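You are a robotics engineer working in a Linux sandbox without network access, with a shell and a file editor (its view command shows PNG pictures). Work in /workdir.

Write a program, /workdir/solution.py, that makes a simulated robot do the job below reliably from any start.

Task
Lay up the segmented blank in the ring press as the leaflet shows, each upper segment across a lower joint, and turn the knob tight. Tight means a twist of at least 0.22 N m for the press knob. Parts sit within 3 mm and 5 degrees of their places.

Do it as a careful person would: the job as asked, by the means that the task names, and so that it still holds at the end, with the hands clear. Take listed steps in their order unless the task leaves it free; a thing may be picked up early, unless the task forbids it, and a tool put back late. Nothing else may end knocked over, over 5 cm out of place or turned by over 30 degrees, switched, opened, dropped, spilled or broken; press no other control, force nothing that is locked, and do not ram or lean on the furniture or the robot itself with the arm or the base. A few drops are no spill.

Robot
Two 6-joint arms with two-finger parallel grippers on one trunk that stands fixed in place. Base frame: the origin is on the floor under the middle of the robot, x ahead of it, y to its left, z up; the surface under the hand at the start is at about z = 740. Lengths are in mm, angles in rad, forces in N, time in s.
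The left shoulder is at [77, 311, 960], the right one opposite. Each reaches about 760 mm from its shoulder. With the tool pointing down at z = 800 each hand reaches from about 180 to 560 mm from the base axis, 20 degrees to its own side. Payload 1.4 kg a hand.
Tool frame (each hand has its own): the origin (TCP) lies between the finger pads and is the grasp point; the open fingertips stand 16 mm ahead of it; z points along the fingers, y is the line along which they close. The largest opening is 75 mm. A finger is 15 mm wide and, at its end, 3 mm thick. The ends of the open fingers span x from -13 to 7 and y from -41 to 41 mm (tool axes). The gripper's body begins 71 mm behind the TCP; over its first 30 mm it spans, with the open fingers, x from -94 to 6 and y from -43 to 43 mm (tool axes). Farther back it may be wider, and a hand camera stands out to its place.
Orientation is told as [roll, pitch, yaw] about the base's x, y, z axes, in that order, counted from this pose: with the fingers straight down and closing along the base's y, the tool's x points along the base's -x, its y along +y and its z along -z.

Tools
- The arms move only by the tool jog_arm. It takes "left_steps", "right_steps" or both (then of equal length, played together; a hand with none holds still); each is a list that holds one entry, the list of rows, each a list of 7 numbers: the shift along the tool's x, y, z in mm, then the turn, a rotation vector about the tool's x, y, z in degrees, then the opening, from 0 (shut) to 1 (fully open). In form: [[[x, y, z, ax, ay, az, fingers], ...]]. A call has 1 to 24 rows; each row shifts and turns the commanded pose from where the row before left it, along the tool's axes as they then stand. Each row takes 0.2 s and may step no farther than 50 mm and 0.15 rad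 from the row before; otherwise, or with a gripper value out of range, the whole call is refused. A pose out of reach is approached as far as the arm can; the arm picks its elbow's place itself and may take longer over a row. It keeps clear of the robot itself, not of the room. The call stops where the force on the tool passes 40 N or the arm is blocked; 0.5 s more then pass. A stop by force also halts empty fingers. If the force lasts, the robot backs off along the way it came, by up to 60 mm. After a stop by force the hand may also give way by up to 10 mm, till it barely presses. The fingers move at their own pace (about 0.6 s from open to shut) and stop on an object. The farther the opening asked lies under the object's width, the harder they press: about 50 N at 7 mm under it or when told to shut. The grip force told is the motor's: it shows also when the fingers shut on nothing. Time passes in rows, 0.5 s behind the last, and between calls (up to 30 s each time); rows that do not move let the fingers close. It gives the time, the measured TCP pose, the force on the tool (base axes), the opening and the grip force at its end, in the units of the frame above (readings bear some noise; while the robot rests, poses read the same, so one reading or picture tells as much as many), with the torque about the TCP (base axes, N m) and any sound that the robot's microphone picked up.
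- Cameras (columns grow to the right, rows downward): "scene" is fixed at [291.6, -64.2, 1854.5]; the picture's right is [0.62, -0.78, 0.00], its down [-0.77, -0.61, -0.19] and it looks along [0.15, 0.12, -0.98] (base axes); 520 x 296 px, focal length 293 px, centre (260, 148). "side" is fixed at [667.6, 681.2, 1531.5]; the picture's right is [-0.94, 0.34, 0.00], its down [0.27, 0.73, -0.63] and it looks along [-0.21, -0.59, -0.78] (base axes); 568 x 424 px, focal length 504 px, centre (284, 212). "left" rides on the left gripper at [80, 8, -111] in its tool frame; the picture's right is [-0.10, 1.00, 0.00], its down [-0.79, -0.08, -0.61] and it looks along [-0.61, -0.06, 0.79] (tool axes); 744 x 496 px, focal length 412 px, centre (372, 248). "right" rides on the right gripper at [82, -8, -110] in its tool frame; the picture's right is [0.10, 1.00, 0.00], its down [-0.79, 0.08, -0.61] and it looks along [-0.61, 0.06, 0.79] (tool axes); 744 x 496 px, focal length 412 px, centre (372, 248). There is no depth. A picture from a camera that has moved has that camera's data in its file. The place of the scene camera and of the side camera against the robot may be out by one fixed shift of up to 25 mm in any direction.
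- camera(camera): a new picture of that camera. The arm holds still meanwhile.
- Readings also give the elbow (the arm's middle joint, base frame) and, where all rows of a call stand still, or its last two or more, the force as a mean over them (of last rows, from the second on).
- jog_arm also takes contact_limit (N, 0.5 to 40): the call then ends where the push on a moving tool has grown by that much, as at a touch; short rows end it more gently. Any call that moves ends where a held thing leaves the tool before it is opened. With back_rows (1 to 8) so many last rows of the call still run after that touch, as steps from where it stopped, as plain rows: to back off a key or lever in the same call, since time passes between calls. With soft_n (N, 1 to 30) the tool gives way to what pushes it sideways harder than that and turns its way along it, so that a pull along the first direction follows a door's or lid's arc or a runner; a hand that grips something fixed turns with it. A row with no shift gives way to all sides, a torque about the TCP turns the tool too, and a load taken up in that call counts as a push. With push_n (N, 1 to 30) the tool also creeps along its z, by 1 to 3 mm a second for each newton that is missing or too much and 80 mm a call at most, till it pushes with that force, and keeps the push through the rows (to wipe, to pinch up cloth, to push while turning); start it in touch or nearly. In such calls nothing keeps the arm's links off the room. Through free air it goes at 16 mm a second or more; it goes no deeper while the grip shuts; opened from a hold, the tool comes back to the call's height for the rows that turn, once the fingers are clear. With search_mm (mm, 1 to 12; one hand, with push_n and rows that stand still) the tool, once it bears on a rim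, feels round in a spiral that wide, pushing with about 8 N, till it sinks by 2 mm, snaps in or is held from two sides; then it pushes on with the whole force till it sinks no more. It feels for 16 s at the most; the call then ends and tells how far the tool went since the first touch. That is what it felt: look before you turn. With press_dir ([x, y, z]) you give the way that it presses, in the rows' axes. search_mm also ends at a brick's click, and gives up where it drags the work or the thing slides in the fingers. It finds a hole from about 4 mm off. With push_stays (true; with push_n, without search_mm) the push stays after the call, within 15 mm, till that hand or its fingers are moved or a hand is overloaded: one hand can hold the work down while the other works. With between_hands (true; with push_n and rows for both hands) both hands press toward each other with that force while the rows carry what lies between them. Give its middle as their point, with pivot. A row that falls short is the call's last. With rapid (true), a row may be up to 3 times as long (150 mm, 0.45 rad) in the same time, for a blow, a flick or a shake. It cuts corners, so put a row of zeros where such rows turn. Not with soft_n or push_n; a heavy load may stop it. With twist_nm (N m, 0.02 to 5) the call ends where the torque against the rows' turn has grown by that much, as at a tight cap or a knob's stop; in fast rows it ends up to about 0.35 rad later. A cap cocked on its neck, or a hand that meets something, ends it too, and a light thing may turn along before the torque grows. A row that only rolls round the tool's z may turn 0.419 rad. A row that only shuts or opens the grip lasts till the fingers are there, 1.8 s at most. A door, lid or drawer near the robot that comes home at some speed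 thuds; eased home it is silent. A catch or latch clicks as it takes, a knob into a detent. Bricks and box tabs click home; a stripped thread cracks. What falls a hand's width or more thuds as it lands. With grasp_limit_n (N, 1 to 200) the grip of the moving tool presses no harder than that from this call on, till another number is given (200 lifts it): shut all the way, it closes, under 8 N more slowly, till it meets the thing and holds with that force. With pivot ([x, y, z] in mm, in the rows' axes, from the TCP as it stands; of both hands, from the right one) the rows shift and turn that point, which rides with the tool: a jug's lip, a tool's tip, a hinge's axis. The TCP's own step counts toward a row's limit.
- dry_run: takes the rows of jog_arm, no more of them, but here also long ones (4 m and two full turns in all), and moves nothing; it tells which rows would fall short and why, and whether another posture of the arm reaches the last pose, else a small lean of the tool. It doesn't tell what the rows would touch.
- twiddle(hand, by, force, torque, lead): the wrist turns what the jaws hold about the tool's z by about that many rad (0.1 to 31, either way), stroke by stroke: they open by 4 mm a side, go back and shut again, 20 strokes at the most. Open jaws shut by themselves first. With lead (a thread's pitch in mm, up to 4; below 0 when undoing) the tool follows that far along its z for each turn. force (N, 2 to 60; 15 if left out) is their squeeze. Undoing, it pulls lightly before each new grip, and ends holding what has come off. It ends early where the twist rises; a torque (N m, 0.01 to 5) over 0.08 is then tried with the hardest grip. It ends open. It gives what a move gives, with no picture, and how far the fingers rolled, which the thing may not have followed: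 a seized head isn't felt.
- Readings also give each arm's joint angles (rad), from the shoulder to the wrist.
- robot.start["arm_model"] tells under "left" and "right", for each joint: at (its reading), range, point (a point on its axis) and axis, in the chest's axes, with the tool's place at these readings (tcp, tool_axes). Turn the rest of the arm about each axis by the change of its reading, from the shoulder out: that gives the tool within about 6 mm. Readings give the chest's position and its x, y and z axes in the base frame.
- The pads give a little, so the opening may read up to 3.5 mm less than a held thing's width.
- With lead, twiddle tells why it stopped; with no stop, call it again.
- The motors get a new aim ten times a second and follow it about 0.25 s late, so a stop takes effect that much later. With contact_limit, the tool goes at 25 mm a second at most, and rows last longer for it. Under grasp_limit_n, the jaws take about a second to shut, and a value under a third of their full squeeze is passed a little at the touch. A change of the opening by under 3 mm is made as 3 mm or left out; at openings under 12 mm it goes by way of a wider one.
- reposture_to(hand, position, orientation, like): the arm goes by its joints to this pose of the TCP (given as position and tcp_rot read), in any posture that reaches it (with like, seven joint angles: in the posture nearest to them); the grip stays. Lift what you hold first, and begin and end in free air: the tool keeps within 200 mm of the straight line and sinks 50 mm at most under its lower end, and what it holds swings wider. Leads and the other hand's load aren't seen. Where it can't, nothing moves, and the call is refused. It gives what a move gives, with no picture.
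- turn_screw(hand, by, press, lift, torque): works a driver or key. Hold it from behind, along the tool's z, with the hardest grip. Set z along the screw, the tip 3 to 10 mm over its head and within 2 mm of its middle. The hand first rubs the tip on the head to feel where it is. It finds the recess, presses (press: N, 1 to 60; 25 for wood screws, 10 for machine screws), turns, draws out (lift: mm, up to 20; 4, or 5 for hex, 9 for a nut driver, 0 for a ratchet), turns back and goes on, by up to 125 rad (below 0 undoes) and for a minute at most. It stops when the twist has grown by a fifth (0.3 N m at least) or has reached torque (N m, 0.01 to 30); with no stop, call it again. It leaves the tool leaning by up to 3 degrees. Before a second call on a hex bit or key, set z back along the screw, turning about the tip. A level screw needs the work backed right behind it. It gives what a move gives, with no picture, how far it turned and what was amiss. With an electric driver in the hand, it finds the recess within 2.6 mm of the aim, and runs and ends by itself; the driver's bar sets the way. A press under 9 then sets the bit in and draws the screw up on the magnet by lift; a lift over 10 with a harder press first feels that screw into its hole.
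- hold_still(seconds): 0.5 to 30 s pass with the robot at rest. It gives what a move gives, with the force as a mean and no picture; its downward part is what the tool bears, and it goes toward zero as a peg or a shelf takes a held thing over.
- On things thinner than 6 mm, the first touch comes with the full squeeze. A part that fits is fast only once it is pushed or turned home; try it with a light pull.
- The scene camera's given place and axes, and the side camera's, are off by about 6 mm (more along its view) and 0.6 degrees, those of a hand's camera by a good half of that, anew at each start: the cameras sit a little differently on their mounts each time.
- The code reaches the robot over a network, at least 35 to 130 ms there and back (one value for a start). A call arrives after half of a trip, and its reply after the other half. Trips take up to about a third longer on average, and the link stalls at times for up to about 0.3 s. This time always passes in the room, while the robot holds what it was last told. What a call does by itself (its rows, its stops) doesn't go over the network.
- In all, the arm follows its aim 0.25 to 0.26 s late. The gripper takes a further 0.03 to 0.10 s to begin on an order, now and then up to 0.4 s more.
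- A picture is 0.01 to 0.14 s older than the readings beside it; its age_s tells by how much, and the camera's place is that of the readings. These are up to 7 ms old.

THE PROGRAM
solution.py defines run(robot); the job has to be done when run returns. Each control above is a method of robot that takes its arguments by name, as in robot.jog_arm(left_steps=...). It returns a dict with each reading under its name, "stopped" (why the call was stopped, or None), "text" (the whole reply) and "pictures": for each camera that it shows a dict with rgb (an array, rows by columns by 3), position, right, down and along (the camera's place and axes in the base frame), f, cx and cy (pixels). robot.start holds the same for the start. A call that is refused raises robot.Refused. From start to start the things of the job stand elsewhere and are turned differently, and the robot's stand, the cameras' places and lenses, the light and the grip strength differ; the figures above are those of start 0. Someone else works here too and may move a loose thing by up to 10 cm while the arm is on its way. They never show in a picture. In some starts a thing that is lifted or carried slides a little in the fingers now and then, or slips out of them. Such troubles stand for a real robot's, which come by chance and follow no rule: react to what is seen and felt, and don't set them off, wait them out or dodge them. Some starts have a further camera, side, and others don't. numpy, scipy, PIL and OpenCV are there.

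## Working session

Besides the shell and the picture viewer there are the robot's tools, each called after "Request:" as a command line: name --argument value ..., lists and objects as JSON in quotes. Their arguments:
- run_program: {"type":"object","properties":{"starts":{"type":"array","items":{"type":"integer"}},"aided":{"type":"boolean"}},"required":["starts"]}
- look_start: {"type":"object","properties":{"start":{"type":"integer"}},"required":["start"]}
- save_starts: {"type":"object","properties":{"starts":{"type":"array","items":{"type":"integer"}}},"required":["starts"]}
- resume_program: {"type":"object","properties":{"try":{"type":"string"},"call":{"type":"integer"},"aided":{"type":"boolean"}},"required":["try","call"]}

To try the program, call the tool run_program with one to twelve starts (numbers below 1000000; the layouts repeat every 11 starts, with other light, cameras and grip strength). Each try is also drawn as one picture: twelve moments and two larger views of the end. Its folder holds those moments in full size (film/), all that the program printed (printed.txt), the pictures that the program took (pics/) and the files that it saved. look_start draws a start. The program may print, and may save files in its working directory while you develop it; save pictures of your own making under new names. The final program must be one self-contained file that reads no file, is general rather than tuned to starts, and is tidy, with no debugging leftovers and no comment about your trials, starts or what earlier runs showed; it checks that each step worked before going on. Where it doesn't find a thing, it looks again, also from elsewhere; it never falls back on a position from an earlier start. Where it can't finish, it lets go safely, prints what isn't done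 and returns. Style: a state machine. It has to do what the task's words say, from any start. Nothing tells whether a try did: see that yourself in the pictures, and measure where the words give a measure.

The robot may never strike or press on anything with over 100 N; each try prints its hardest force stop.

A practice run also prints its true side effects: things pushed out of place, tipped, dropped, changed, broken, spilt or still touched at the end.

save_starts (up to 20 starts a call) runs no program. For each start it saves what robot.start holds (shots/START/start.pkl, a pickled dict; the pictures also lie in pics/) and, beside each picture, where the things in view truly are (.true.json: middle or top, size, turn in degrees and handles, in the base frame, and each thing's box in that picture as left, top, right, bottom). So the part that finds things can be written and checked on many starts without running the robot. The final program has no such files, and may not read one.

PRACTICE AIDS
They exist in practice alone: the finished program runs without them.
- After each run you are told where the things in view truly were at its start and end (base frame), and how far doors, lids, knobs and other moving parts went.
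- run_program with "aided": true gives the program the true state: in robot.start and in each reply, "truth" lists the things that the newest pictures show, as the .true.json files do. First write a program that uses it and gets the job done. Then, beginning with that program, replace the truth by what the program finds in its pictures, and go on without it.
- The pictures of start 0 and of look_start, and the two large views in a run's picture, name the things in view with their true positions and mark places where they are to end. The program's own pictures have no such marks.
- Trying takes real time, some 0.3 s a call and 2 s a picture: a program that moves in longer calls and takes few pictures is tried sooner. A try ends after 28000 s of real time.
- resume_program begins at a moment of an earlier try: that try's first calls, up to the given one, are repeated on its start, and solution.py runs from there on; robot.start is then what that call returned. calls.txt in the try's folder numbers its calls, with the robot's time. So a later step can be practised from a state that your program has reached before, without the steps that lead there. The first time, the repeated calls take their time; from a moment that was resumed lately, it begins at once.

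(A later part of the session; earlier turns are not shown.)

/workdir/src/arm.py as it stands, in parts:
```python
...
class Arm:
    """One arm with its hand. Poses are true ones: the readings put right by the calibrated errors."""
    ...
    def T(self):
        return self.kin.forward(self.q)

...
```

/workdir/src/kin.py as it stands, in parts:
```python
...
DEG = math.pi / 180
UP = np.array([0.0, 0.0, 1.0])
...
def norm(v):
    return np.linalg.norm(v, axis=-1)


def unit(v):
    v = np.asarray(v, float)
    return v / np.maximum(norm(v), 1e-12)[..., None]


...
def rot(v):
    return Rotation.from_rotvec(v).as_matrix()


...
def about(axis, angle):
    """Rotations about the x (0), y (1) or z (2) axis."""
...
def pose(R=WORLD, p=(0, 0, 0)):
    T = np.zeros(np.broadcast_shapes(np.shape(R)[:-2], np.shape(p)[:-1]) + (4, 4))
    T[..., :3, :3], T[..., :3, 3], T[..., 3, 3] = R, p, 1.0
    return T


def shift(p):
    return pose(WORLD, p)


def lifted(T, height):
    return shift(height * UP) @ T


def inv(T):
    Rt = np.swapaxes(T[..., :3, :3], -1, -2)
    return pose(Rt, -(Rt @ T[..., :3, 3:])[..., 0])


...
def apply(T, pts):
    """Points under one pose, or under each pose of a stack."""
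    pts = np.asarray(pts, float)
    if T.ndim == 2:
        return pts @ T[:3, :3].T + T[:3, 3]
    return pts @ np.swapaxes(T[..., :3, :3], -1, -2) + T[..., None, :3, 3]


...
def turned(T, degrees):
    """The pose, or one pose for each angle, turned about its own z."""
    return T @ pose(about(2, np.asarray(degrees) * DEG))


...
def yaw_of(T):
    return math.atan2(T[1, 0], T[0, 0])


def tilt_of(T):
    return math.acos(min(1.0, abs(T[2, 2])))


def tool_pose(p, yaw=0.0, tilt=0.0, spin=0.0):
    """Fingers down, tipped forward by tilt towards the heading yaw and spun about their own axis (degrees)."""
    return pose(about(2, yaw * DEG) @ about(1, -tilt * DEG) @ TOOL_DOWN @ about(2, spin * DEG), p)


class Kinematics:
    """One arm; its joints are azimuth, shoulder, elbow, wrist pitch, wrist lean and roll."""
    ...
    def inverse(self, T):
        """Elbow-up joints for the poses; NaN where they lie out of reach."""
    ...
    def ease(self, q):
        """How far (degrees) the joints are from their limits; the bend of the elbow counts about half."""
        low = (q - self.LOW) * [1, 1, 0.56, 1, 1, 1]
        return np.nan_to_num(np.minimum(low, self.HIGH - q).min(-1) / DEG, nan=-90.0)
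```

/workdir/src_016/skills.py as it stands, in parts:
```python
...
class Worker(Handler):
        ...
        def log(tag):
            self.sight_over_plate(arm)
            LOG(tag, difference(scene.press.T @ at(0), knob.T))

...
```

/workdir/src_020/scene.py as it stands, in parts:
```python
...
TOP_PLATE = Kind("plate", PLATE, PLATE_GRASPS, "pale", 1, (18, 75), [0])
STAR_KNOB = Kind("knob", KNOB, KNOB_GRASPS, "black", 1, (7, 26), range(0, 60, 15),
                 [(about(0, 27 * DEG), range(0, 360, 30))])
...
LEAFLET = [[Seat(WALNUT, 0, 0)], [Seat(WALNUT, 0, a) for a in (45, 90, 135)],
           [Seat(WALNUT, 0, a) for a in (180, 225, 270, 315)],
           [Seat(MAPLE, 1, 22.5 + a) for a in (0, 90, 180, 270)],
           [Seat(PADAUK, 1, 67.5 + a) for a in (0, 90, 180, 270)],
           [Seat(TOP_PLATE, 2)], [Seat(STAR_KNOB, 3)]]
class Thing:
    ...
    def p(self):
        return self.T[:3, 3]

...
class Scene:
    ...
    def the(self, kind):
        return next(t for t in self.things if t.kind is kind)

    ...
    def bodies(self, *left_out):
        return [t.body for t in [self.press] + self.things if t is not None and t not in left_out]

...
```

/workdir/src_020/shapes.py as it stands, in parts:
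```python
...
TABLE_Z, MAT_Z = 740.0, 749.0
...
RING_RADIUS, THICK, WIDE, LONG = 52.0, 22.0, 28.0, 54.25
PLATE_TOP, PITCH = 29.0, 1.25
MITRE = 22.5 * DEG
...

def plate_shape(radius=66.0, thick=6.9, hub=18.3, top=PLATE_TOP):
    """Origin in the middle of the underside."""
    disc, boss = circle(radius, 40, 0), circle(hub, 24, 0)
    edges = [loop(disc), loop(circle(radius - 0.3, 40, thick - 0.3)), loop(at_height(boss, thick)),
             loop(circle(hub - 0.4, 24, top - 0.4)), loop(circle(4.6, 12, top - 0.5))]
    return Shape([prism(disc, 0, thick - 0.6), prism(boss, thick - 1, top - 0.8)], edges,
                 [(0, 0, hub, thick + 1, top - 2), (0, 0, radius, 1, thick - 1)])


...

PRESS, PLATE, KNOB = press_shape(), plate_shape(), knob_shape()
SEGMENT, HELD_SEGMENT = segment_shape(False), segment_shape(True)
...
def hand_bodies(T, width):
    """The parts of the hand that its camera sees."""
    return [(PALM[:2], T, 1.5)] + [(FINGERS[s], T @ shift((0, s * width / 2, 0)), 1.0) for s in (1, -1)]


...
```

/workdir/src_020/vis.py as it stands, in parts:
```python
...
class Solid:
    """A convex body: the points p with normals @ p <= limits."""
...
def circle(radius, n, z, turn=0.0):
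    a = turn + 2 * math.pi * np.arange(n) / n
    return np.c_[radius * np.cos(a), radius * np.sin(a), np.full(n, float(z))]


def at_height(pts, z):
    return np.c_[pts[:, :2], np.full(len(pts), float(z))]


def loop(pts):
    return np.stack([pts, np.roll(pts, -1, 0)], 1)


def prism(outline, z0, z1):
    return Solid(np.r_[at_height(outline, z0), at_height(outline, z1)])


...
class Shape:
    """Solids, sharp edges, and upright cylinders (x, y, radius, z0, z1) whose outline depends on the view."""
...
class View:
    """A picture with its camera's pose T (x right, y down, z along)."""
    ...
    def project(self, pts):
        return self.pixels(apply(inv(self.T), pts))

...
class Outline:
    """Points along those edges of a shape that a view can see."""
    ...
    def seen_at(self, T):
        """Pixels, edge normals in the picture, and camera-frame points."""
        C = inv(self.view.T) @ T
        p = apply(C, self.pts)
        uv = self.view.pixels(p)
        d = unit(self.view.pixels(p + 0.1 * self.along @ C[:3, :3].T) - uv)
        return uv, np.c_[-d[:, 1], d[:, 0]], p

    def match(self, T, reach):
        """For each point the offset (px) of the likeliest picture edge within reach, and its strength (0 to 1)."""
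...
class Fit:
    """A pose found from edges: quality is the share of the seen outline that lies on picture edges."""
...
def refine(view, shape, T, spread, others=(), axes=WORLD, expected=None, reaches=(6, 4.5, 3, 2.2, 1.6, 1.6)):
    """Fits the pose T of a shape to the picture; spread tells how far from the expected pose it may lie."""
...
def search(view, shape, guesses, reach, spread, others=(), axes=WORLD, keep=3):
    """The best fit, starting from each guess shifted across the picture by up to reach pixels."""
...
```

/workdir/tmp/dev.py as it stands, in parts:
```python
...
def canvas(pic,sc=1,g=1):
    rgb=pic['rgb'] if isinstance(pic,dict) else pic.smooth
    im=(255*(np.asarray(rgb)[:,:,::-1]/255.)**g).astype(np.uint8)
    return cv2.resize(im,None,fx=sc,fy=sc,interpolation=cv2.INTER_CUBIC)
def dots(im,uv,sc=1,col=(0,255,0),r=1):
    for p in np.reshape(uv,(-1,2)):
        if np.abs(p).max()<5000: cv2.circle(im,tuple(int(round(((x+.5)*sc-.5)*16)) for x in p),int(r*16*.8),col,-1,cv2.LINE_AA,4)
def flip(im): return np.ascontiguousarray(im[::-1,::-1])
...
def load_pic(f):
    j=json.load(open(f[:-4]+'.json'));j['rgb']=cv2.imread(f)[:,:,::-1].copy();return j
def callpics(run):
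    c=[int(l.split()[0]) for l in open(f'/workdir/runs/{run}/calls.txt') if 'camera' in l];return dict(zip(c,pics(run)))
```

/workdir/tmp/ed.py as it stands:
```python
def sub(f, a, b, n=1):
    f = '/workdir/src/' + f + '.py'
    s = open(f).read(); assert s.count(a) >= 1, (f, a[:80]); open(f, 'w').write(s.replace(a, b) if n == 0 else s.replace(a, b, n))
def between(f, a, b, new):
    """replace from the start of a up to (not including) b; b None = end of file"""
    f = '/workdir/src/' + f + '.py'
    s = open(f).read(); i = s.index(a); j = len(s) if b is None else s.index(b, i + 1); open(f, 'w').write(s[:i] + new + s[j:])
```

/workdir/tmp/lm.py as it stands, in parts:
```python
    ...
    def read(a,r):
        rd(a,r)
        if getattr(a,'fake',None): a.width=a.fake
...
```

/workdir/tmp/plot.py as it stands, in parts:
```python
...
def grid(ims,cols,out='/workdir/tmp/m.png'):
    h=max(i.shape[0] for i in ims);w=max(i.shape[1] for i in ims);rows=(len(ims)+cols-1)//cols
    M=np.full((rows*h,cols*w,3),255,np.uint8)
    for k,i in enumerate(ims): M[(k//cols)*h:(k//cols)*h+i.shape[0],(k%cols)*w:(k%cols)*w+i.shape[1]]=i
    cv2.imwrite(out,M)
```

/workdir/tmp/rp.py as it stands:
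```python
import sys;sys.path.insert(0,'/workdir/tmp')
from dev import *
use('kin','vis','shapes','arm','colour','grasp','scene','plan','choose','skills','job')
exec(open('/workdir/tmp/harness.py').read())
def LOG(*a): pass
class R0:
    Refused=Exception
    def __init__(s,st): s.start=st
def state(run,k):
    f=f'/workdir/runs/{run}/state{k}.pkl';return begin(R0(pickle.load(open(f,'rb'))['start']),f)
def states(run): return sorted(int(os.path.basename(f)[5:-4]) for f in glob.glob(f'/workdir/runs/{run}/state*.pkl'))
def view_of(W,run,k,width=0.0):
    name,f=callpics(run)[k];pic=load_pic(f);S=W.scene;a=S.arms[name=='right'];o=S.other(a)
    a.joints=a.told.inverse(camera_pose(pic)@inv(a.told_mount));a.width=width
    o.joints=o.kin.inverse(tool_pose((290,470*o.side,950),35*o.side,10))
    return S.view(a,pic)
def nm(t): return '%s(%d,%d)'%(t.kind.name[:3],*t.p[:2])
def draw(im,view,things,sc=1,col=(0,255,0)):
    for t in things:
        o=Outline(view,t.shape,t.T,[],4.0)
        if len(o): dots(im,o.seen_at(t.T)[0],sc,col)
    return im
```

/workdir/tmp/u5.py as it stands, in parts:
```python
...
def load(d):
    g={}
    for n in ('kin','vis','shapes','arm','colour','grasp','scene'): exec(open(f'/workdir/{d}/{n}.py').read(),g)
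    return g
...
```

```bash
cd /workdir; sed -n 88,160p src/kin.py; cat > tmp/x2.py <<'E'
from rp import *
K=Kinematics(1)
for y in (0,50,100,150,200):
    print(y,[ (x,[int(max(K.ease(K.inverse(tool_pose((x,y,z),h,t)))for h in np.arange(-60,0,5))) for z,t in ((862,0),(862,5),(862,10),(862,20))]) for x in (450,480,505)])
E
cd tmp; python3 x2.py
```

```text
    """The pose, or one pose for each angle, turned about its own z."""
    return T @ pose(about(2, np.asarray(degrees) * DEG))


def difference(T, goal):
    """The step, in the axes of T, that leads to goal."""
    D = inv(T) @ goal
    return np.r_[D[:3, 3], rotvec(D[:3, :3])]


def yaw_of(T):
    return math.atan2(T[1, 0], T[0, 0])


def tilt_of(T):
    return math.acos(min(1.0, abs(T[2, 2])))


def tool_pose(p, yaw=0.0, tilt=0.0, spin=0.0):
    """Fingers down, tipped forward by tilt towards the heading yaw and spun about their own axis (degrees)."""
    return pose(about(2, yaw * DEG) @ about(1, -tilt * DEG) @ TOOL_DOWN @ about(2, spin * DEG), p)


class Kinematics:
    """One arm; its joints are azimuth, shoulder, elbow, wrist pitch, wrist lean and roll."""
    SHOULDER, UPPER, FORE, WRIST, STRAIGHT = 20.0, 264.0, 252.2, 74.0, 0.240
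    TCP = np.array([44.0, 0.0, 166.3])
    LOW = np.array([-2.5, -1.535, 0.33, -1.535, -1.535, -2.059])
    HIGH = np.array([2.5, 2.059, 3.054, 1.535, 1.535, 2.059])

    def __init__(self, side):
        self.side = side
        self.base = np.array([60.0, 300.0 * side, 960.0])

    def from_reading(self, q):
        s = self.side
        return np.array([-s * q[0], q[1], q[3], q[4], s * (q[5] - math.pi / 2), -s * q[6]])

    def forward(self, q):
        az, shoulder, elbow, wrist, lean, roll = np.moveaxis(q, -1, 0)
        links = ((self.UPPER, shoulder), (self.FORE, shoulder + elbow - self.STRAIGHT),
                 (self.WRIST, shoulder + elbow + wrist))
        r = self.SHOULDER + sum(length * np.sin(a) for length, a in links)
        z = sum(length * np.cos(a) for length, a in links)
        R = about(2, az) @ about(1, links[2][1]) @ about(0, -lean) @ about(2, roll)
        return pose(R, self.base + np.stack([r * np.cos(az), r * np.sin(az), z], -1) + R @ self.TCP)

    def inverse(self, T):
        """Elbow-up joints for the poses; NaN where they lie out of reach."""
        R = T[..., :3, :3]
        w = T[..., :3, 3] - R @ self.TCP - self.base
        az = np.arctan2(w[..., 1], w[..., 0])
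        L = about(2, -az) @ R
        lean = np.arcsin(np.clip(L[..., 1, 2], -1, 1))
        pitch = (np.arctan2(L[..., 0, 2], L[..., 2, 2]) + 1.0) % (2 * math.pi) - 1.0
        roll = np.arctan2(L[..., 1, 0], L[..., 1, 1])
        r = np.hypot(w[..., 0], w[..., 1]) - self.SHOULDER - self.WRIST * np.sin(pitch)
        z = w[..., 2] - self.WRIST * np.cos(pitch)
        c = (r * r + z * z - self.UPPER ** 2 - self.FORE ** 2) / (2 * self.UPPER * self.FORE)
        bend = np.where(np.abs(c) <= 1, np.arccos(np.clip(c, -1, 1)), np.nan)
        shoulder = np.arctan2(r, z) - np.arctan2(self.FORE * np.sin(bend), self.UPPER + self.FORE * c)
        elbow = bend + self.STRAIGHT
        return np.stack([az, shoulder, elbow, pitch - shoulder - elbow, lean, roll], -1)

    def jacobian(self, q):
        """Shift of the TCP and turn of the tool, in base axes, for a small step of each joint."""
        T, moved = self.forward(q), self.forward(q + 1e-5 * np.eye(6))
        return np.c_[moved[:, :3, 3] - T[:3, 3], rotvec(moved[:, :3, :3] @ T[:3, :3].T)].T / 1e-5

    def ease(self, q):
        """How far (degrees) the joints are from their limits; the bend of the elbow counts about half."""
        low = (q - self.LOW) * [1, 1, 0.56, 1, 1, 1]
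        return np.nan_to_num(np.minimum(low, self.HIGH - q).min(-1) / DEG, nan=-90.0)
0 [(450, [-90, 4, 15, 28]), (480, [-90, -90, -90, 22]), (505, [-90, -90, -90, 14])]
50 [(450, [8, 19, 25, 35]), (480, [-90, 7, 16, 29]), (505, [-90, -90, 4, 23])]
100 [(450, [17, 24, 31, 40]), (480, [8, 18, 24, 35]), (505, [-90, 8, 17, 29])]
150 [(450, [22, 28, 35, 43]), (480, [16, 23, 29, 38]), (505, [8, 17, 23, 34])]
200 [(450, [25, 31, 38, 46]), (480, [20, 26, 32, 41]), (505, [14, 21, 27, 36])]
```

```bash
cd /workdir; cat tmp/dev.py | head -60; grep -c "\] knob q" runs/021_start{23,25,28,32}/log.txt; ls runs/021_start28/state*.pkl | sort -V | tail -3; ls runs/021_start25/state*.pkl | sort -V | tail -3;  ls runs/021_start23/state*.pkl | sort -V | tail -2; sed -n 1,94p src/vis.py | grep -n "def \|class "
```

```text
import sys,os,pickle,glob,time,json
sys.path.insert(0,'/workdir/tmp')
from plot import panel,grid
def use(*names):
    g=sys._getframe(1).f_globals
    for n in names: exec(compile(open(f'/workdir/src/{n}.py').read(),f'/workdir/src/{n}.py','exec'),g)
import numpy as np,cv2
np.set_printoptions(precision=2,suppress=True,linewidth=200)
def canvas(pic,sc=1,g=1):
    rgb=pic['rgb'] if isinstance(pic,dict) else pic.smooth
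    im=(255*(np.asarray(rgb)[:,:,::-1]/255.)**g).astype(np.uint8)
    return cv2.resize(im,None,fx=sc,fy=sc,interpolation=cv2.INTER_CUBIC)
def dots(im,uv,sc=1,col=(0,255,0),r=1):
    for p in np.reshape(uv,(-1,2)):
        if np.abs(p).max()<5000: cv2.circle(im,tuple(int(round(((x+.5)*sc-.5)*16)) for x in p),int(r*16*.8),col,-1,cv2.LINE_AA,4)
def flip(im): return np.ascontiguousarray(im[::-1,::-1])
class Rob:
    def __init__(s,start): s.start=start
def start(n): return pickle.load(open(f'/workdir/shots/{n}/start.pkl','rb'))
def truth(n):
    th={}
    for f in glob.glob(f'/workdir/shots/{n%11}/pics/*.true.json')+glob.glob(f'/workdir/shots/{n%11+11}/pics/*.true.json'):
        for t in json.load(open(f))['things']: th[(t['name'],round(t['centre'][0]/10),round(t['centre'][1]/10))]=t
    return list(th.values())
def pics(run):
    out=[]
    for f in sorted(glob.glob(f'/workdir/runs/{run}/pics/*.png'),key=lambda f:int(os.path.basename(f).split('_')[0])):
        b=os.path.basename(f)
        if not b.startswith('000'): out.append((b.split('_')[1][:-4],f))
    return out
def load_pic(f):
    j=json.load(open(f[:-4]+'.json'));j['rgb']=cv2.imread(f)[:,:,::-1].copy();return j
def callpics(run):
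    c=[int(l.split()[0]) for l in open(f'/workdir/runs/{run}/calls.txt') if 'camera' in l];return dict(zip(c,pics(run)))
runs/021_start23/log.txt:41
runs/021_start25/log.txt:37
runs/021_start28/log.txt:37
runs/021_start32/log.txt:0
runs/021_start28/state633.pkl
runs/021_start28/state678.pkl
runs/021_start28/state721.pkl
runs/021_start25/state860.pkl
runs/021_start25/state871.pkl
runs/021_start25/state925.pkl
runs/021_start23/state835.pkl
runs/021_start23/state880.pkl
5:class Solid:
8:    def __init__(self, corners):
13:    def hides(self, eye, pts, grow):
21:    def distance(self, pts):
25:    def surface(self, spacing):
36:def circle(radius, n, z, turn=0.0):
41:def at_height(pts, z):
45:def loop(pts):
49:def prism(outline, z0, z1):
53:def box(x, y, z):
57:class Shape:
60:    def __init__(self, solids, edges, cylinders=()):
70:    def outline(self, eye):
79:def hidden(eye, pts, bodies):
92:class View:
```

```bash
cd /workdir; sed -n 57,90p src/vis.py; cat > tmp/k1.py <<'E'
from rp import *
import re
# collect knob views (open fingers) with the plate fit
out=[]
for run,st in (('021_start28',721),('021_start25',925),('021_start23',880)):
    ks=[int(re.match(r'\[(\d+)',l).group(1)) for l in open(f'/workdir/runs/{run}/log.txt') if '] knob q' in l]
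    W=state(run,st);S=W.scene;plate=S.the(TOP_PLATE);knob=S.the(STAR_KNOB)
    for k in ks[:34:2]:
        v=view_of(W,run,k,64.0)
        guesses=[shift(unit(plate.p-v.eye)*d)@plate.T for d in (0,-4,4,-8,8)]
        f=search(v,PLATE,guesses,40,(10,10,4,1,1,.1),[knob.body],keep=5);f=refine(v,PLATE,f.T,(10,10,10,2,2,.1),[knob.body])
        best=Fit(None)
        for z in (5,8,11):
            lv=f.T@shift((PLATE_TOP+z)*UP)
            best=max(best,search(v,KNOB,list(turned(lv,(0,15,30,45))),8,(1.5,1.5,3,.3,.3,15),[],keep=4),key=lambda f:f.quality)
        free=refine(v,KNOB,best.T,(10,10,10,.3,.3,15))
        plate.T=f.T;knob.T=best.T
        d=apply(inv(pose(about(2,math.atan2(*(f.T[:3,3]-v.eye)[1::-1])),apply(f.T,PLATE_TOP*UP))),free.T[:3,3])
        print(run[-2:],k,'%.2f %.2f'%(f.quality,free.quality),d,round(tilt_of(f.T)/DEG,1),round(math.degrees(math.asin(-unit(free.T[:3,3]-v.eye)[2]))))
        name,fn=callpics(run)[k];out.append((run,k,fn,v.T,v.blockers,f.T,best.T))
pickle.dump([(r,k,fn,T,None,P,K) for r,k,fn,T,b,P,K in out],open('k1.pkl','wb'))
E
cd tmp; python3 k1.py | awk 'NR%3==1'
```

```text
class Shape:
    """Solids, sharp edges, and upright cylinders (x, y, radius, z0, z1) whose outline depends on the view."""

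    def __init__(self, solids, edges, cylinders=()):
        self.solids, self.edges, self.cylinders = solids, np.concatenate(edges), cylinders
        rims = [circle(r, 8, z) + [x, y, 0] for x, y, r, z0, z1 in cylinders for z in np.arange(z1, z0, -6.0)]
        lines = [np.linspace(a, b, int(norm(b - a) / 7) + 2) for a, b in self.edges]
        dots = np.concatenate([s.corners for s in solids] + rims + lines)
        self.dots = dots[np.unique(np.round(dots / 4.0), axis=0, return_index=True)[1]]
        self.corners = np.concatenate([s.corners for s in solids]) if solids else self.dots
        self.middle = (self.corners.min(0) + self.corners.max(0)) / 2
        self.radius = norm(self.corners - self.middle).max()

    def outline(self, eye):
        edges = [self.edges]
        for x, y, radius, z0, z1 in self.cylinders:
            spread = math.acos(min(1.0, radius / max(math.hypot(eye[0] - x, eye[1] - y), 1e-6)))
            for a in math.atan2(eye[1] - y, eye[0] - x) + np.array([-spread, spread]):
                edges.append([[(x + radius * math.cos(a), y + radius * math.sin(a), z) for z in (z0, z1)]])
        return np.concatenate(edges)


def hidden(eye, pts, bodies):
    """Which points lie behind any of the bodies, given as (solids, pose, growth)."""
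    out = np.zeros(len(pts), bool)
    for solids, T, grow in bodies:
        Ti = inv(T)
        e, p = apply(Ti, eye), apply(Ti, pts)
        for s in solids:
            out |= s.hides(e, p, grow)
    return out


# --------------------------------------------------------------------------- poses from picture edges
28 724 0.76 0.74 [-3.1 -0.1  9.5] 1.0 42
28 759 0.69 0.76 [-1.4 -0.6  8.8] 0.3 35
28 806 0.70 0.71 [-1.2 -0.8  8.4] 0.2 35
28 846 0.70 0.76 [-1.1 -0.5  6.1] 0.3 34
28 884 0.70 0.77 [-0.9 -0.6  3.4] 0.3 34
28 916 0.68 0.73 [-1.1 -0.5  3.2] 0.3 34
25 936 0.66 0.70 [-1.  -0.6  9.2] 0.3 40
25 973 0.66 0.72 [-0.9 -0.4  6.7] 0.3 40
25 1006 0.66 0.74 [-0.7 -0.6  4.1] 0.3 39
25 1045 0.60 0.72 [-3.  -0.7  3.5] 1.1 40
25 1083 0.58 0.70 [-3.3 -0.7  3.4] 1.1 40
25 1119 0.59 0.70 [-3.3 -0.8  3.4] 1.0 40
23 907 0.63 0.64 [-5.  -0.2  9.9] 0.3 29
23 949 0.65 0.67 [-1.7 -0.5  9.2] 0.6 29
23 990 0.64 0.69 [-1.5 -0.6  7.9] 0.6 29
23 1034 0.63 0.68 [-2.  -0.6  7.3] 0.7 30
23 1073 0.66 0.68 [-2.  -0.6  6.7] 0.6 29
```

```bash
cd /workdir; cat > tmp/k2.py <<'E'
from rp import *
D=pickle.load(open('k1.pkl','rb'));ims=[]
for i in (4,20,40,14):
    r,k,fn,T,_,P,K=D[i];pic=load_pic(fn);v=View(pic,T)
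    f=refine(v,KNOB,K,(10,10,10,.3,.3,15))
    sc=4;im=canvas(pic,sc,.6)
    dots(im,Outline(v,KNOB,f.T,[],4.).seen_at(f.T)[0],sc,(0,255,0));dots(im,Outline(v,PLATE,P,[(KNOB.solids,f.T,0)],4.).seen_at(P)[0],sc,(255,0,255))
    u,w=(v.project(apply(P,(0,0,36)))*sc).astype(int);ims.append(flip(im[max(w-300,0):w+300,u-300:u+300]))
grid(ims,2)
E
cd tmp; python3 k2.py
```

```text
(no output)
```

View /workdir/tmp/m.png

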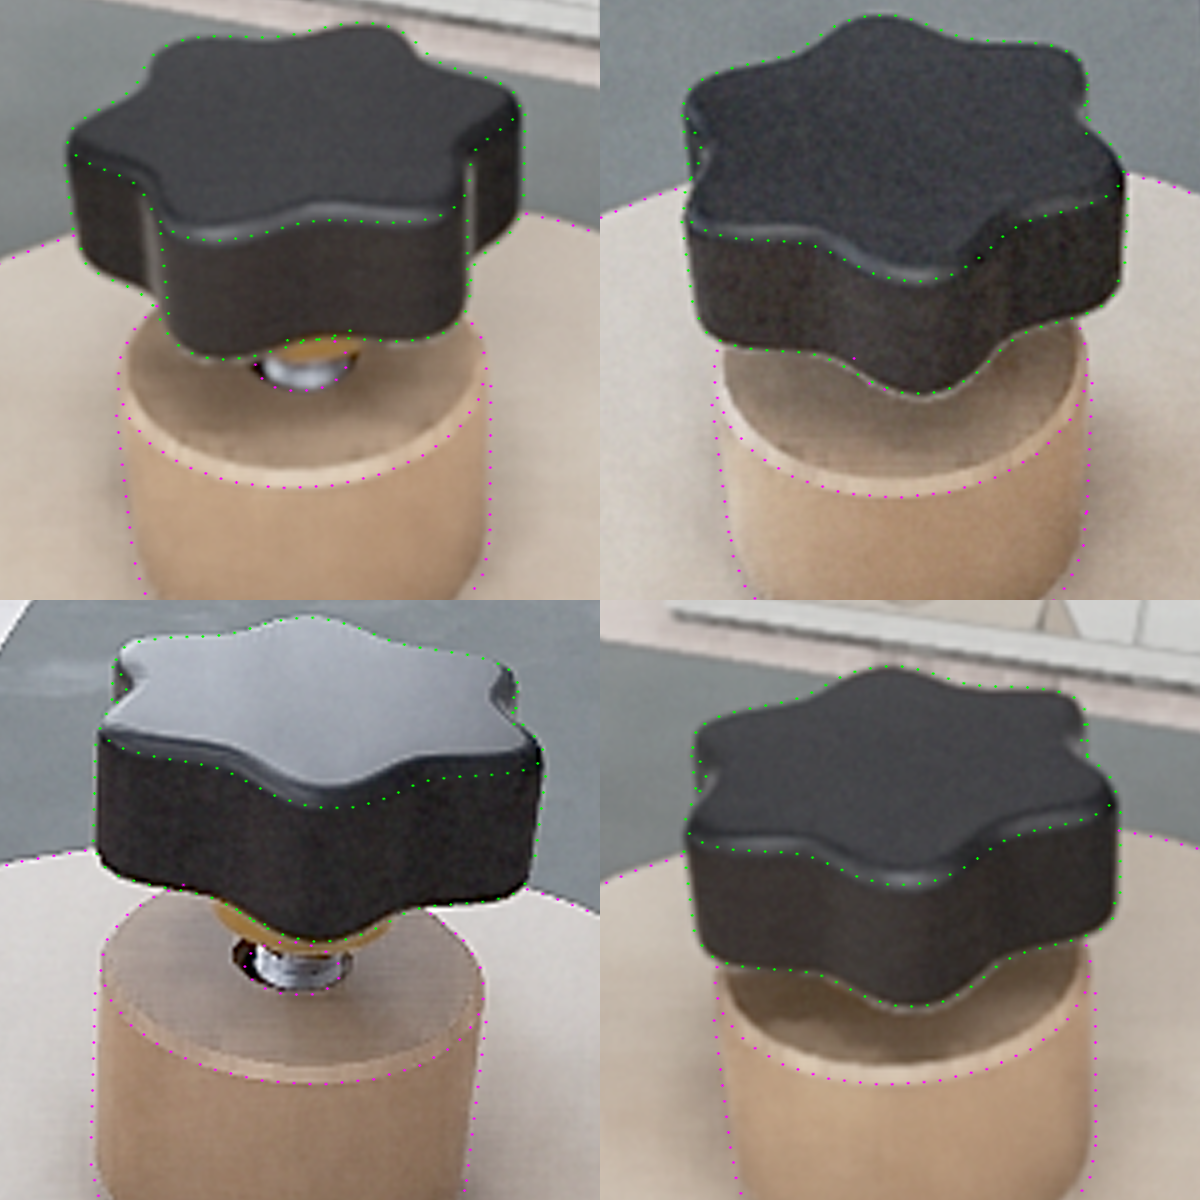

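```bash
cd /workdir; cat > tmp/k3.py <<'E'
from rp import *
from scipy.optimize import minimize
D=pickle.load(open('k1.pkl','rb'))
sel=[d for d in D if (d[0][-2:],) and ((d[0][-2:]=='28' and 740<d[1]<880) or (d[0][-2:]=='25' and d[1]<1000) or (d[0][-2:]=='23' and 940<d[1]<1080))][::2]
V=[(View(load_pic(fn),T,hand_bodies(T@inv(state.__globals__['pose'](rot(np.array(Arm.MOUNTS[fn.split('_')[-1][:-4]][0])*DEG),Arm.MOUNTS[fn.split('_')[-1][:-4]][1])),64.)),P,K) for r,k,fn,T,_,P,K in sel]
print(len(V))
def plate(thick,hub,top,bev,hole,db,radius=66.):
    disc,boss=circle(radius,48,0),circle(hub,32,0)
    edges=[loop(disc),loop(circle(radius-db,48,thick)),loop(at_height(boss,thick)),loop(circle(hub-bev,32,top)),loop(circle(hub,32,top-bev)),loop(circle(hole,16,top))]
    return Shape([prism(disc,0,thick-db-.1),Solid(np.r_[at_height(boss,thick-1),at_height(boss,top-bev),circle(hub-bev,32,top)])],edges,[(0,0,hub,thick+1,top-2),(0,0,radius,1,thick-1)])
def cost(x):
    S=plate(*x);return -np.mean([refine(v,S,P,(10,10,10,1,1,.1),[(KNOB.solids,K,.5)],reaches=(3,2.2,1.6,1.6)).quality for v,P,K in V])
x0=np.array([6.9,18.0,29.0,1.0,5.3,0.5])
print(-np.mean([refine(v,PLATE,P,(10,10,10,1,1,.1),[(KNOB.solids,K,.5)],reaches=(3,2.2,1.6,1.6)).quality for v,P,K in V]),cost(x0))
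r=minimize(cost,x0,method='Nelder-Mead',options=dict(maxfev=130,initial_simplex=x0+np.r_[np.zeros((1,6)),np.diag([.4,.2,.4,.3,.3,.3])]));print(r.x,r.fun)
S=plate(*r.x)
for v,P,K in V:
    f=refine(v,S,P,(10,10,10,1,1,.1),[(KNOB.solids,K,.5)]);fr=refine(v,KNOB,K,(10,10,10,.3,.3,15))
    print(round(f.quality,2),round(tilt_of(f.T)/DEG,1),apply(inv(pose(about(2,math.atan2(*(f.T[:3,3]-v.eye)[1::-1])),apply(f.T,r.x[2]*UP))),fr.T[:3,3]))
E
cd tmp; time python3 k3.py
```

```text
14
-0.6726154290192708 -0.6369407957034576
[ 6.5 18.  29.9  1.   5.8  0. ] -0.764831121339516
0.79 0.3 [-2.  -0.3  8.6]
0.78 0.3 [-1.8 -0.6  8.1]
0.79 0.3 [-1.7 -0.7  8.1]
0.79 0.3 [-1.6 -0.7  6.7]
0.77 0.3 [-1.7 -0.4  4.9]
0.79 0.3 [-1.1 -0.7  9.3]
0.76 0.4 [-1.4 -0.5  8. ]
0.77 0.4 [-1.3 -0.4  6.4]
0.75 0.3 [-1.1 -0.6  4.6]
0.74 0.7 [-2.  -0.6  8.3]
0.74 0.7 [-2.  -0.7  7.4]
0.74 0.7 [-2.7 -0.6  7.2]
0.74 0.7 [-2.4 -0.7  6.3]
0.74 0.7 [-2.5 -0.6  6.3]
real	0m19.073s
user	0m19.173s
sys	0m0.076s
```

```bash
cd /workdir; cat > tmp/k4.py <<'E'
from rp import *
import re
from scipy.optimize import minimize
exec(open('k3.py').read().split('def plate')[0].split('minimize\n')[1])
WV=[]
for s in (23,24,25,28,29,32):
    run=f'021_start{s}';k=[int(re.match(r'\[(\d+)',l).group(1)) for l in open(f'/workdir/runs/{run}/log.txt') if 'LAID plate' in l][0]
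    W=state(run,min(x for x in states(run) if x>=k));S=W.scene;plate_=S.the(TOP_PLATE)
    v=view_of(W,run,k,0.0)
    f=search(v,PRESS,[shift(unit(S.press.p-v.eye)*d)@S.press.T for d in (0,-4,4)],20,(10,10,6,2,2,4),S.bodies(S.press))
    f=refine(v,PRESS,f.T,(10,10,10,2,2,4),S.bodies(S.press))
    WV.append((v,f.T));print(s,k,round(f.quality,2),round(norm(v.eye-f.T[:3,3])))
def plate(radius,thick,hub,top,bev,hole):
    disc,boss=circle(radius,48,0),circle(hub,32,0)
    rings=[circle(radius,48,bev),circle(radius,48,thick-bev),circle(radius-bev,48,thick),at_height(boss,thick),circle(hub,32,top-bev),circle(hub-bev,32,top),circle(hole,16,top)]
    rings=[rings[i] for i in USE]
    return Shape([Solid(np.r_[circle(radius,48,bev),circle(radius,48,thick-bev),circle(radius-bev,48,thick)]),Solid(np.r_[at_height(boss,thick-1),at_height(boss,top-bev),circle(hub-bev,32,top)])],[*map(loop,rings)],[(0,0,hub,thick+1,top-2),(0,0,radius,1.5,thick-1.5)])
seat=LEAFLET[5][0].T
def cost(x):
    S=plate(*x);a=np.mean([refine(v,S,P@shift((0,0,29.5-x[3])),(10,10,10,1,1,.1),[(KNOB.solids,K,.5)],reaches=(3,2.2,1.6,1.6)).quality for v,P,K in V[::2]])
    b=np.mean([refine(v,S,P@seat,(.5,.5,.1,.1,.1,.1),[(PRESS.solids,P,.5)],reaches=(3,2.2,1.6,1.6)).quality for v,P in WV])
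    return -(a+b)/2
for USE in ((0,1,2,3,4,5,6),(0,1,3,4,5,6),(0,1,3,4,6)):
    x0=np.array([66,8,18.0,30.0,1.0,5.6])
    r=minimize(cost,x0,method='Nelder-Mead',options=dict(maxfev=200,initial_simplex=x0+np.r_[np.zeros((1,6)),np.diag([.5,.4,.2,.4,.3,.3])]));print(USE,cost(x0),r.x.round(2).tolist(),r.fun)
    S=plate(*r.x)
    for v,P in WV:
        f=refine(v,S,P@seat,(10,10,10,2,2,.1),[(PRESS.solids,P,.5)]);print('  W',round(f.quality,2),apply(inv(pose(about(2,math.atan2(*(f.T[:3,3]-v.eye)[1::-1])),(P@seat)[:3,3])),f.T[:3,3]),end='')
    print()
    for v,P,K in V[::3]:
        f=refine(v,S,P,(10,10,10,1,1,.1),[(KNOB.solids,K,.5)]);fr=refine(v,KNOB,K,(10,10,10,.3,.3,15))
        print('  K',round(f.quality,2),apply(inv(pose(about(2,math.atan2(*(f.T[:3,3]-v.eye)[1::-1])),apply(f.T,r.x[3]*UP))),fr.T[:3,3]),end='')
    print()
E
cd tmp; time python3 k4.py
```

```text
14
23 835 0.78 321
24 1484 0.83 322
25 746 0.83 321
28 678 0.85 320
29 622 0.92 324
32 956 0.83 327
(0, 1, 2, 3, 4, 5, 6) -0.6360388298910168 [65.87, 8.97, 17.9, 30.72, 1.0, 4.88] -0.7205332717315209
  W 0.77 [-0.1  0.9 -0.1]  W 0.79 [-0.6  0.9  0.1]  W 0.75 [-0.7  0.6 -0.4]  W 0.66 [ 0.4  0.6 -0.6]  W 0.77 [ 0.1  0.6 -0.2]  W 0.81 [-0.5  1.   0.1]
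  K 0.72 [-1.9 -0.3  8.7]  K 0.72 [-1.5 -0.6  6.9]  K 0.75 [-1.3 -0.4  8.2]  K 0.68 [-1.9 -0.7  8.4]  K 0.7 [-2.3 -0.7  6.5]
(0, 1, 3, 4, 5, 6) -0.6607613685764208 [65.67, 8.91, 17.82, 30.76, 1.01, 5.39] -0.7615867086696296
  W 0.77 [-0.8  0.9  0.3]  W 0.81 [-1.1  0.9  0.5]  W 0.79 [-1.2  0.7 -0. ]  W 0.79 [-0.3  0.6 -0.2]  W 0.84 [-0.5  0.6  0.3]  W 0.82 [-1.1  1.   0.5]
  K 0.77 [-1.5 -0.3  8.4]  K 0.78 [-1.1 -0.6  6.5]  K 0.77 [-0.9 -0.5  7.8]  K 0.68 [-1.3 -0.6  8. ]  K 0.7 [-1.8 -0.7  6. ]
(0, 1, 3, 4, 6) -0.6507342312720226 [65.7, 8.85, 17.77, 30.47, 0.97, 5.74] -0.7537476894465628
  W 0.77 [-0.7  0.9  0.3]  W 0.81 [-1.2  0.9  0.6]  W 0.79 [-1.2  0.7 -0. ]  W 0.8 [-0.3  0.6 -0.2]  W 0.85 [-0.4  0.6  0.3]  W 0.81 [-1.1  1.   0.5]
  K 0.76 [-1.6 -0.3  8.6]  K 0.77 [-1.2 -0.6  6.8]  K 0.76 [-1.  -0.5  8.1]  K 0.69 [-1.4 -0.6  8.1]  K 0.7 [-1.9 -0.7  6.2]
real	1m22.716s
user	1m22.608s
sys	0m0.229s
```

```bash
cd /workdir/tmp; cat > p1.py <<'E'
from ed import *
between('shapes','def plate_shape','PRESS, PLATE, KNOB =','''def plate_shape(radius=66.0, thick=9.0, hub=18.0, top=PLATE_TOP, bevel=1.0):
    """Origin in the middle of the underside."""
    disc = [circle(radius, 48, bevel), circle(radius, 48, thick - bevel), circle(radius - bevel, 48, thick)]
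    boss = [circle(hub, 32, thick), circle(hub, 32, top - bevel), circle(hub - bevel, 32, top)]
    solids = [Solid(np.concatenate([at_height(disc[2], 0), *disc])[::2]), Solid(np.concatenate(boss)[::2])]
    return Shape(solids, [*map(loop, disc[:2] + boss + [circle(5.3, 16, top)])],
                 [(0, 0, hub, thick + 1, top - 2), (0, 0, radius, 1.5, thick - 1.5)])


def knob_shape(mean=19.15, wave=1.8, low=9.0, top=21.6, boss=8.3, bevel=0.4):
    """Origin under the brass boss; x points at a lobe."""
    def star(inset, z):
        rim = circle(1.0, 60, 0)
        return at_height(rim * (mean - inset + wave * np.cos(np.arange(60) * math.pi / 5))[:, None], z)

    body = star(0.5, 0)
    bars = [prism(body[(np.r_[-3:4, 27:34] + 10 * k) % 60], low + 0.4, top - 0.4) for k in range(3)]
    lobes = [(x, y, 4.5, low + 1.5, top - 1.5) for x, y, _ in circle(mean + wave - 4.5, 6, 0)]
    return Shape(bars + [prism(circle(mean - wave - 0.5, 12, 0), low + 0.4, top - 0.4), prism(circle(boss, 16, 0), 0, low + 1)],
                 [loop(star(bevel, top - bevel)), loop(star(bevel, low + bevel)), loop(circle(boss, 16, 0))],
                 lobes + [(0, 0, boss, 0.5, low - 0.5)])


''')
sub('shapes','PLATE_TOP, PITCH = 29.0','PLATE_TOP, PITCH = 31.0')
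E
cat ed.py; python3 p1.py; cat > k5.py <<'E'
from rp import *
from scipy.optimize import minimize
exec(open('k3.py').read().split('def plate')[0].split('minimize\n')[1])
VV=[]
for v,P,K in V:
    K=K@shift((0,0,-2.3));f=refine(v,PLATE,P@shift((0,0,-1.5)),(10,10,10,1,1,.1),[(KNOB.solids,K,.5)]);f=refine(v,PLATE,f.T,(10,10,10,1,1,.1),[(KNOB.solids,K,.5)])
    F=pose(about(2,math.atan2(*(f.T[:3,3]-v.eye)[1::-1])),apply(f.T,PLATE_TOP*UP))
    fr=refine(v,KNOB,K,(10,10,10,.3,.3,15));d=apply(inv(F),fr.T[:3,3]);print(round(f.quality,2),round(fr.quality,2),d)
    ray=unit(fr.T[:3,3]-v.eye);VV.append((v,F,shift(ray*(0.2-d[0])/norm(ray[:2]))@fr.T))
def cost(x):
    S=knob_shape(x[0],x[1],x[2],x[3],8.3,x[4])
    return -np.mean([refine(v,S,K,(.1,1,1,.3,.3,15),[],F[:3,:3],reaches=(3,2.2,1.6,1.6)).quality for v,F,K in VV])
x0=np.array([19.15,1.8,9,21.6,.4])
r=minimize(cost,x0,method='Nelder-Mead',options=dict(maxfev=150,initial_simplex=x0+np.r_[np.zeros((1,5)),np.diag([.15,.15,.2,.3,.15])]));print(cost(x0),r.x.round(2).tolist(),r.fun)
S=knob_shape(*r.x[:4],8.3,r.x[4])
for v,F,K in VV: fr=refine(v,S,K,(10,10,10,.3,.3,15));print(round(fr.quality,2),apply(inv(F),fr.T[:3,3]))
E
time python3 k5.py
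```

```text
def sub(f, a, b, n=1):
    f = '/workdir/src/' + f + '.py'
    s = open(f).read(); assert s.count(a) >= 1, (f, a[:80]); open(f, 'w').write(s.replace(a, b) if n == 0 else s.replace(a, b, n))
def between(f, a, b, new):
    """replace from the start of a up to (not including) b; b None = end of file"""
    f = '/workdir/src/' + f + '.py'
    s = open(f).read(); i = s.index(a); j = len(s) if b is None else s.index(b, i + 1); open(f, 'w').write(s[:i] + new + s[j:])
14
0.77 0.74 [-0.8 -0.3  5.6]
0.77 0.67 [-0.4 -0.6  5. ]
0.78 0.73 [-0.2 -0.7  4.9]
0.78 0.74 [-0.5 -0.7  3.7]
0.78 0.74 [-0.4 -0.4  1.9]
0.83 0.69 [-0.1 -0.7  6. ]
0.78 0.69 [-0.4 -0.5  5. ]
0.76 0.71 [-0.3 -0.4  3.3]
0.77 0.73 [ 0.  -0.6  1.5]
0.69 0.68 [-0.5 -0.6  5.3]
0.7 0.67 [-0.5 -0.7  4.5]
0.68 0.68 [-1.1 -0.6  4.2]
0.71 0.68 [-0.8 -0.7  3.2]
0.72 0.7 [-1.1 -0.7  3.3]
-0.6950407975444197 [19.14, 1.97, 8.86, 21.68, 0.42] -0.7437528749625553
0.77 [-0.  -0.3  5.2]
0.71 [ 0.2 -0.6  4.6]
0.75 [ 0.4 -0.7  4.6]
0.79 [ 0.5 -0.7  3.2]
0.75 [ 0.5 -0.4  1.4]
0.77 [ 0.4 -0.7  5.5]
0.75 [ 0.4 -0.5  4.5]
0.78 [ 0.5 -0.4  2.8]
0.78 [ 0.8 -0.6  0.9]
0.71 [ 0.4 -0.6  5. ]
0.69 [ 0.4 -0.7  4.1]
0.72 [-0.3 -0.6  3.8]
0.71 [-0.1 -0.6  2.9]
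0.7 [-0.2 -0.6  2.9]
real	0m11.762s
user	0m11.833s
sys	0m0.104s
```

```bash
cd /workdir/tmp; python3 - <<'E'
from ed import *
sub('shapes','mean=19.15, wave=1.8, low=9.0, top=21.6, boss=8.3, bevel=0.4','mean=19.1, wave=2.0, low=8.9, top=21.7, boss=8.3, bevel=0.4')
E
for s in 25 31 22 23 24 26 27 28 29 30 32; do echo == $s; awk '/\] pick /{p=$4" "$(NF-2)" g"$(NF-1); n=0} /\] held /{n++; if(n>1) print p, $0}' ../runs/021_start$s/log.txt | python3 -c "
import sys,re,numpy as np
for l in sys.stdin:
    d=np.array(re.search(r'd\[(.*)\]',l).group(1).split(),float)
    if np.abs(d[:3]).max()>1.3 and 'pla' not in l: print(l.strip()[:110])
"; done | head -60
```

```text
== 25
wal left g16 [220 413s] held q0.80 s0.78 d[-0.2 -0.1 -2.  -0.1 -0.4  0. ]
wal right g17 [286 512s] held q0.89 s0.77 d[-0.4 -0.  -2.2  0.2  0.8 -1. ]
map left g19 [365 621s] held q0.79 s0.88 d[-0.   0.1 -1.5 -0.4 -0.2 -0.1]
kno left g56 [883 1405s] held q0.76 s0.83 d[ 0.3  0.  -4.6  0.5 -0.6 -0.3]
== 31
wal left g17 [321 581s] held q0.78 s0.83 d[-0.  -0.1 -2.5 -0.5 -0.2  0.2]
map left g6 [407 724s] held q0.84 s0.77 d[ 0.4  0.  -1.6 -0.5 -0.4  0.6]
map left g18 [429 754s] held q0.79 s0.85 d[ 0.  -0.  -2.9  0.1  0.4 -0. ]
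pad right g16 [741 1267s] held q0.84 s0.78 d[-0.  -0.1 -1.8 -0.3  1.3  0. ]
== 22
== 23
pad right g8 [593 1022s] held q0.75 s0.84 d[ 0.4 -0.  -1.7 -0.3  0.3 -0. ]
== 24
== 26
map left g17 [412 710s] held q0.82 s0.80 d[-0.2 -0.1 -1.4 -0.6  0.6  0.3]
map left g17 [473 793s] held q0.80 s0.81 d[-0.5  0.  -1.4  0.5  0.6  0.2]
== 27
== 28
== 29
kno left g7 [771 1272s] held q0.62 s0.81 d[-1.9  0.4  0.8  1.2  8.7 -0.4]
kno left g7 [779 1291s] held q0.60 s0.94 d[-16.8   0.1   7.7  -2.5  11.    0.9]
== 30
wal left g24 [138 263s] held q0.66 s0.74 d[ 1.4  1.1 -0.3  0.7 -0.9 -2.7]
== 32
kno left g5 [1197 1926s] held q0.39 s0.84 d[-4.5 -0.2  3.9  1.7  2.3 -1.5]
kno left g5 [1201 1932s] held q0.59 s0.74 d[-3.  -0.1 15.4  5.2  0.6  1.1]
kno left g5 [1208 1946s] held q0.70 s0.75 d[-2.   0.3  4.  -4.1 -6.1  0.8]
```

```bash
cd /workdir/tmp; cat > k6.py <<'E'
from rp import *
import re
cases={23:(835,[873,875,877]),24:(1484,[1503,1505,1524,1526,1553]),25:(746,[795,797,764,809]),28:(678,[714,716]),29:(622,[659,661,690,692,704]),32:(956,[982,984,996])}
ims=[]
for s,(st,ks) in cases.items():
    run=f'021_start{s}';W=state(run,st);S=W.scene;plate=S.the(TOP_PLATE);plate.T=lifted(plate.T,-1)
    for k in ks:
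        v=view_of(W,run,k,35.3);a=S.arms[0]
        g=[shift(unit(plate.p-v.eye)*d)@plate.T for d in (0,-4,4,-8,8)]
        K0=pose(about(2,yaw_of(a.T)),(*plate.p[:2],MAT_Z+93))
        f=search(v,PLATE,g,40,(10,10,4,1,1,.1),[(KNOB.solids,K0,1)],keep=5);f=refine(v,PLATE,f.T,(10,10,10,1,1,.1),[(KNOB.solids,K0,1)])
        F=pose(about(2,math.atan2(*(f.T[:3,3]-v.eye)[1::-1])),apply(f.T,PLATE_TOP*UP))
        K0=pose(about(2,yaw_of(a.T)),apply(F,(0,-.6,6.3)))
        b=search(v,KNOB,[K0],8,(1,1,3,1,1,3));res=[]
        for sp in ((.5,.5,3,1,1,2),(5,5,5,1,2,2)):
            r=refine(v,KNOB,b.T,sp,reaches=(2.2,1.6,1.6,1.6));r=refine(v,KNOB,r.T,sp,reaches=(2.2,1.6,1.6,1.6));res+=[round(r.quality,2),apply(inv(F),r.T[:3,3])]
        print(s,k,round(f.quality,2),*res,'hand',apply(inv(F),apply(a.T,(0,0,9))))
        if k==ks[0]:
            sc=3;im=canvas(load_pic(callpics(run)[k][1]),sc,.55)
            dots(im,Outline(v,KNOB,r.T,[],4.).seen_at(r.T)[0],sc,(0,255,0));dots(im,Outline(v,PLATE,f.T,[(KNOB.solids,r.T,0)],4.).seen_at(f.T)[0],sc,(255,0,255))
            u,w=(v.project(apply(f.T,(0,0,42)))*sc).astype(int);ims.append(flip(im[max(w-220,0):w+220,u-240:u+240]))
grid(ims,3)
E
python3 k6.py
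```

```text
23 873 0.77 0.73 [1.1 0.2 5.9] 0.75 [2.3 0.2 5.5] hand [-3.3 -0.2 25.1]
23 875 0.69 0.69 [0.2 0.4 6. ] 0.71 [0.4 0.4 5.9] hand [-4.1 -0.1 25. ]
23 877 0.69 0.69 [0.2 0.5 6. ] 0.71 [0.1 0.4 6.1] hand [-4.1 -0.  25. ]
24 1503 0.77 0.72 [-0.1 -0.2  6.2] 0.71 [ 0.4 -0.1  6. ] hand [-2.6 -0.4 23.9]
24 1505 0.72 0.75 [-0.7 -0.4  6.3] 0.77 [-1.2 -0.4  6.5] hand [-2.4 -0.6 23.7]
24 1524 0.79 0.72 [-0.1 -0.7  6.8] 0.74 [-0.4 -0.7  6.9] hand [-2.4 -1.  24.8]
24 1526 0.73 0.75 [-0.7 -0.7  6.4] 0.76 [-1.5 -0.7  6.6] hand [-2.1 -0.9 23.8]
24 1553 0.78 0.73 [0.2 0.2 6.5] 0.73 [0.3 0.2 6.5] hand [-2.2 -0.1 24.4]
25 795 0.79 0.79 [-0.4 -0.   6.6] 0.79 [-0.5 -0.   6.7] hand [-1.4 -0.4 25.5]
25 797 0.77 0.75 [ 0.1 -0.7  5.8] 0.74 [ 0.3 -0.8  5.7] hand [-1.4 -0.7 25. ]
25 764 0.75 0.77 [ 2.3 -2.3  7.4] 0.78 [ 2.8 -2.4  7.1] hand [ 1.8 -2.6 25.8]
25 809 0.77 0.78 [ 2.  -1.7  7.5] 0.79 [ 2.6 -1.7  7.2] hand [ 1.5 -2.1 26.3]
28 714 0.73 0.58 [-1.1 -0.2  7. ] 0.63 [-3.5 -0.1  7.4] hand [-3.6 -0.3 23.9]
28 716 0.69 0.62 [-1.4 -0.7  6.9] 0.62 [-2.4 -0.6  7.1] hand [-3.1 -0.6 23.7]
29 659 0.79 0.77 [ 0.3 -0.5  6. ] 0.78 [ 0.6 -0.5  5.9] hand [-1.5 -0.7 24.9]
29 661 0.79 0.73 [-0.5 -0.8  6.3] 0.72 [-0.7 -0.7  6.4] hand [-1.3 -0.7 24.6]
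29 690 0.81 0.79 [-0.2 -0.2  6.2] 0.8 [-0.1 -0.2  6.1] hand [-1.3 -0.2 24.8]
29 692 0.79 0.71 [-0.4 -0.4  6.2] 0.71 [-0.4 -0.5  6.3] hand [-1.2 -0.4 24.6]
29 704 0.81 0.77 [ 1.1 -0.3  6.1] 0.78 [ 1.5 -0.3  6. ] hand [-0.5 -0.4 25.1]
32 982 0.7 0.47 [0.4 1.  3.1] 0.48 [1. 1. 3.] hand [15.8 -2.7 16.6]
32 984 0.71 0.55 [ 1.6 -0.9  2.9] 0.64 [ 6.8 -0.6  2.4] hand [17.6 -0.4 16.6]
32 996 0.72 0.56 [ 1.5 -2.1  2.7] 0.62 [ 4.2 -2.3  2.4] hand [14.2 -3.7 16.6]
```

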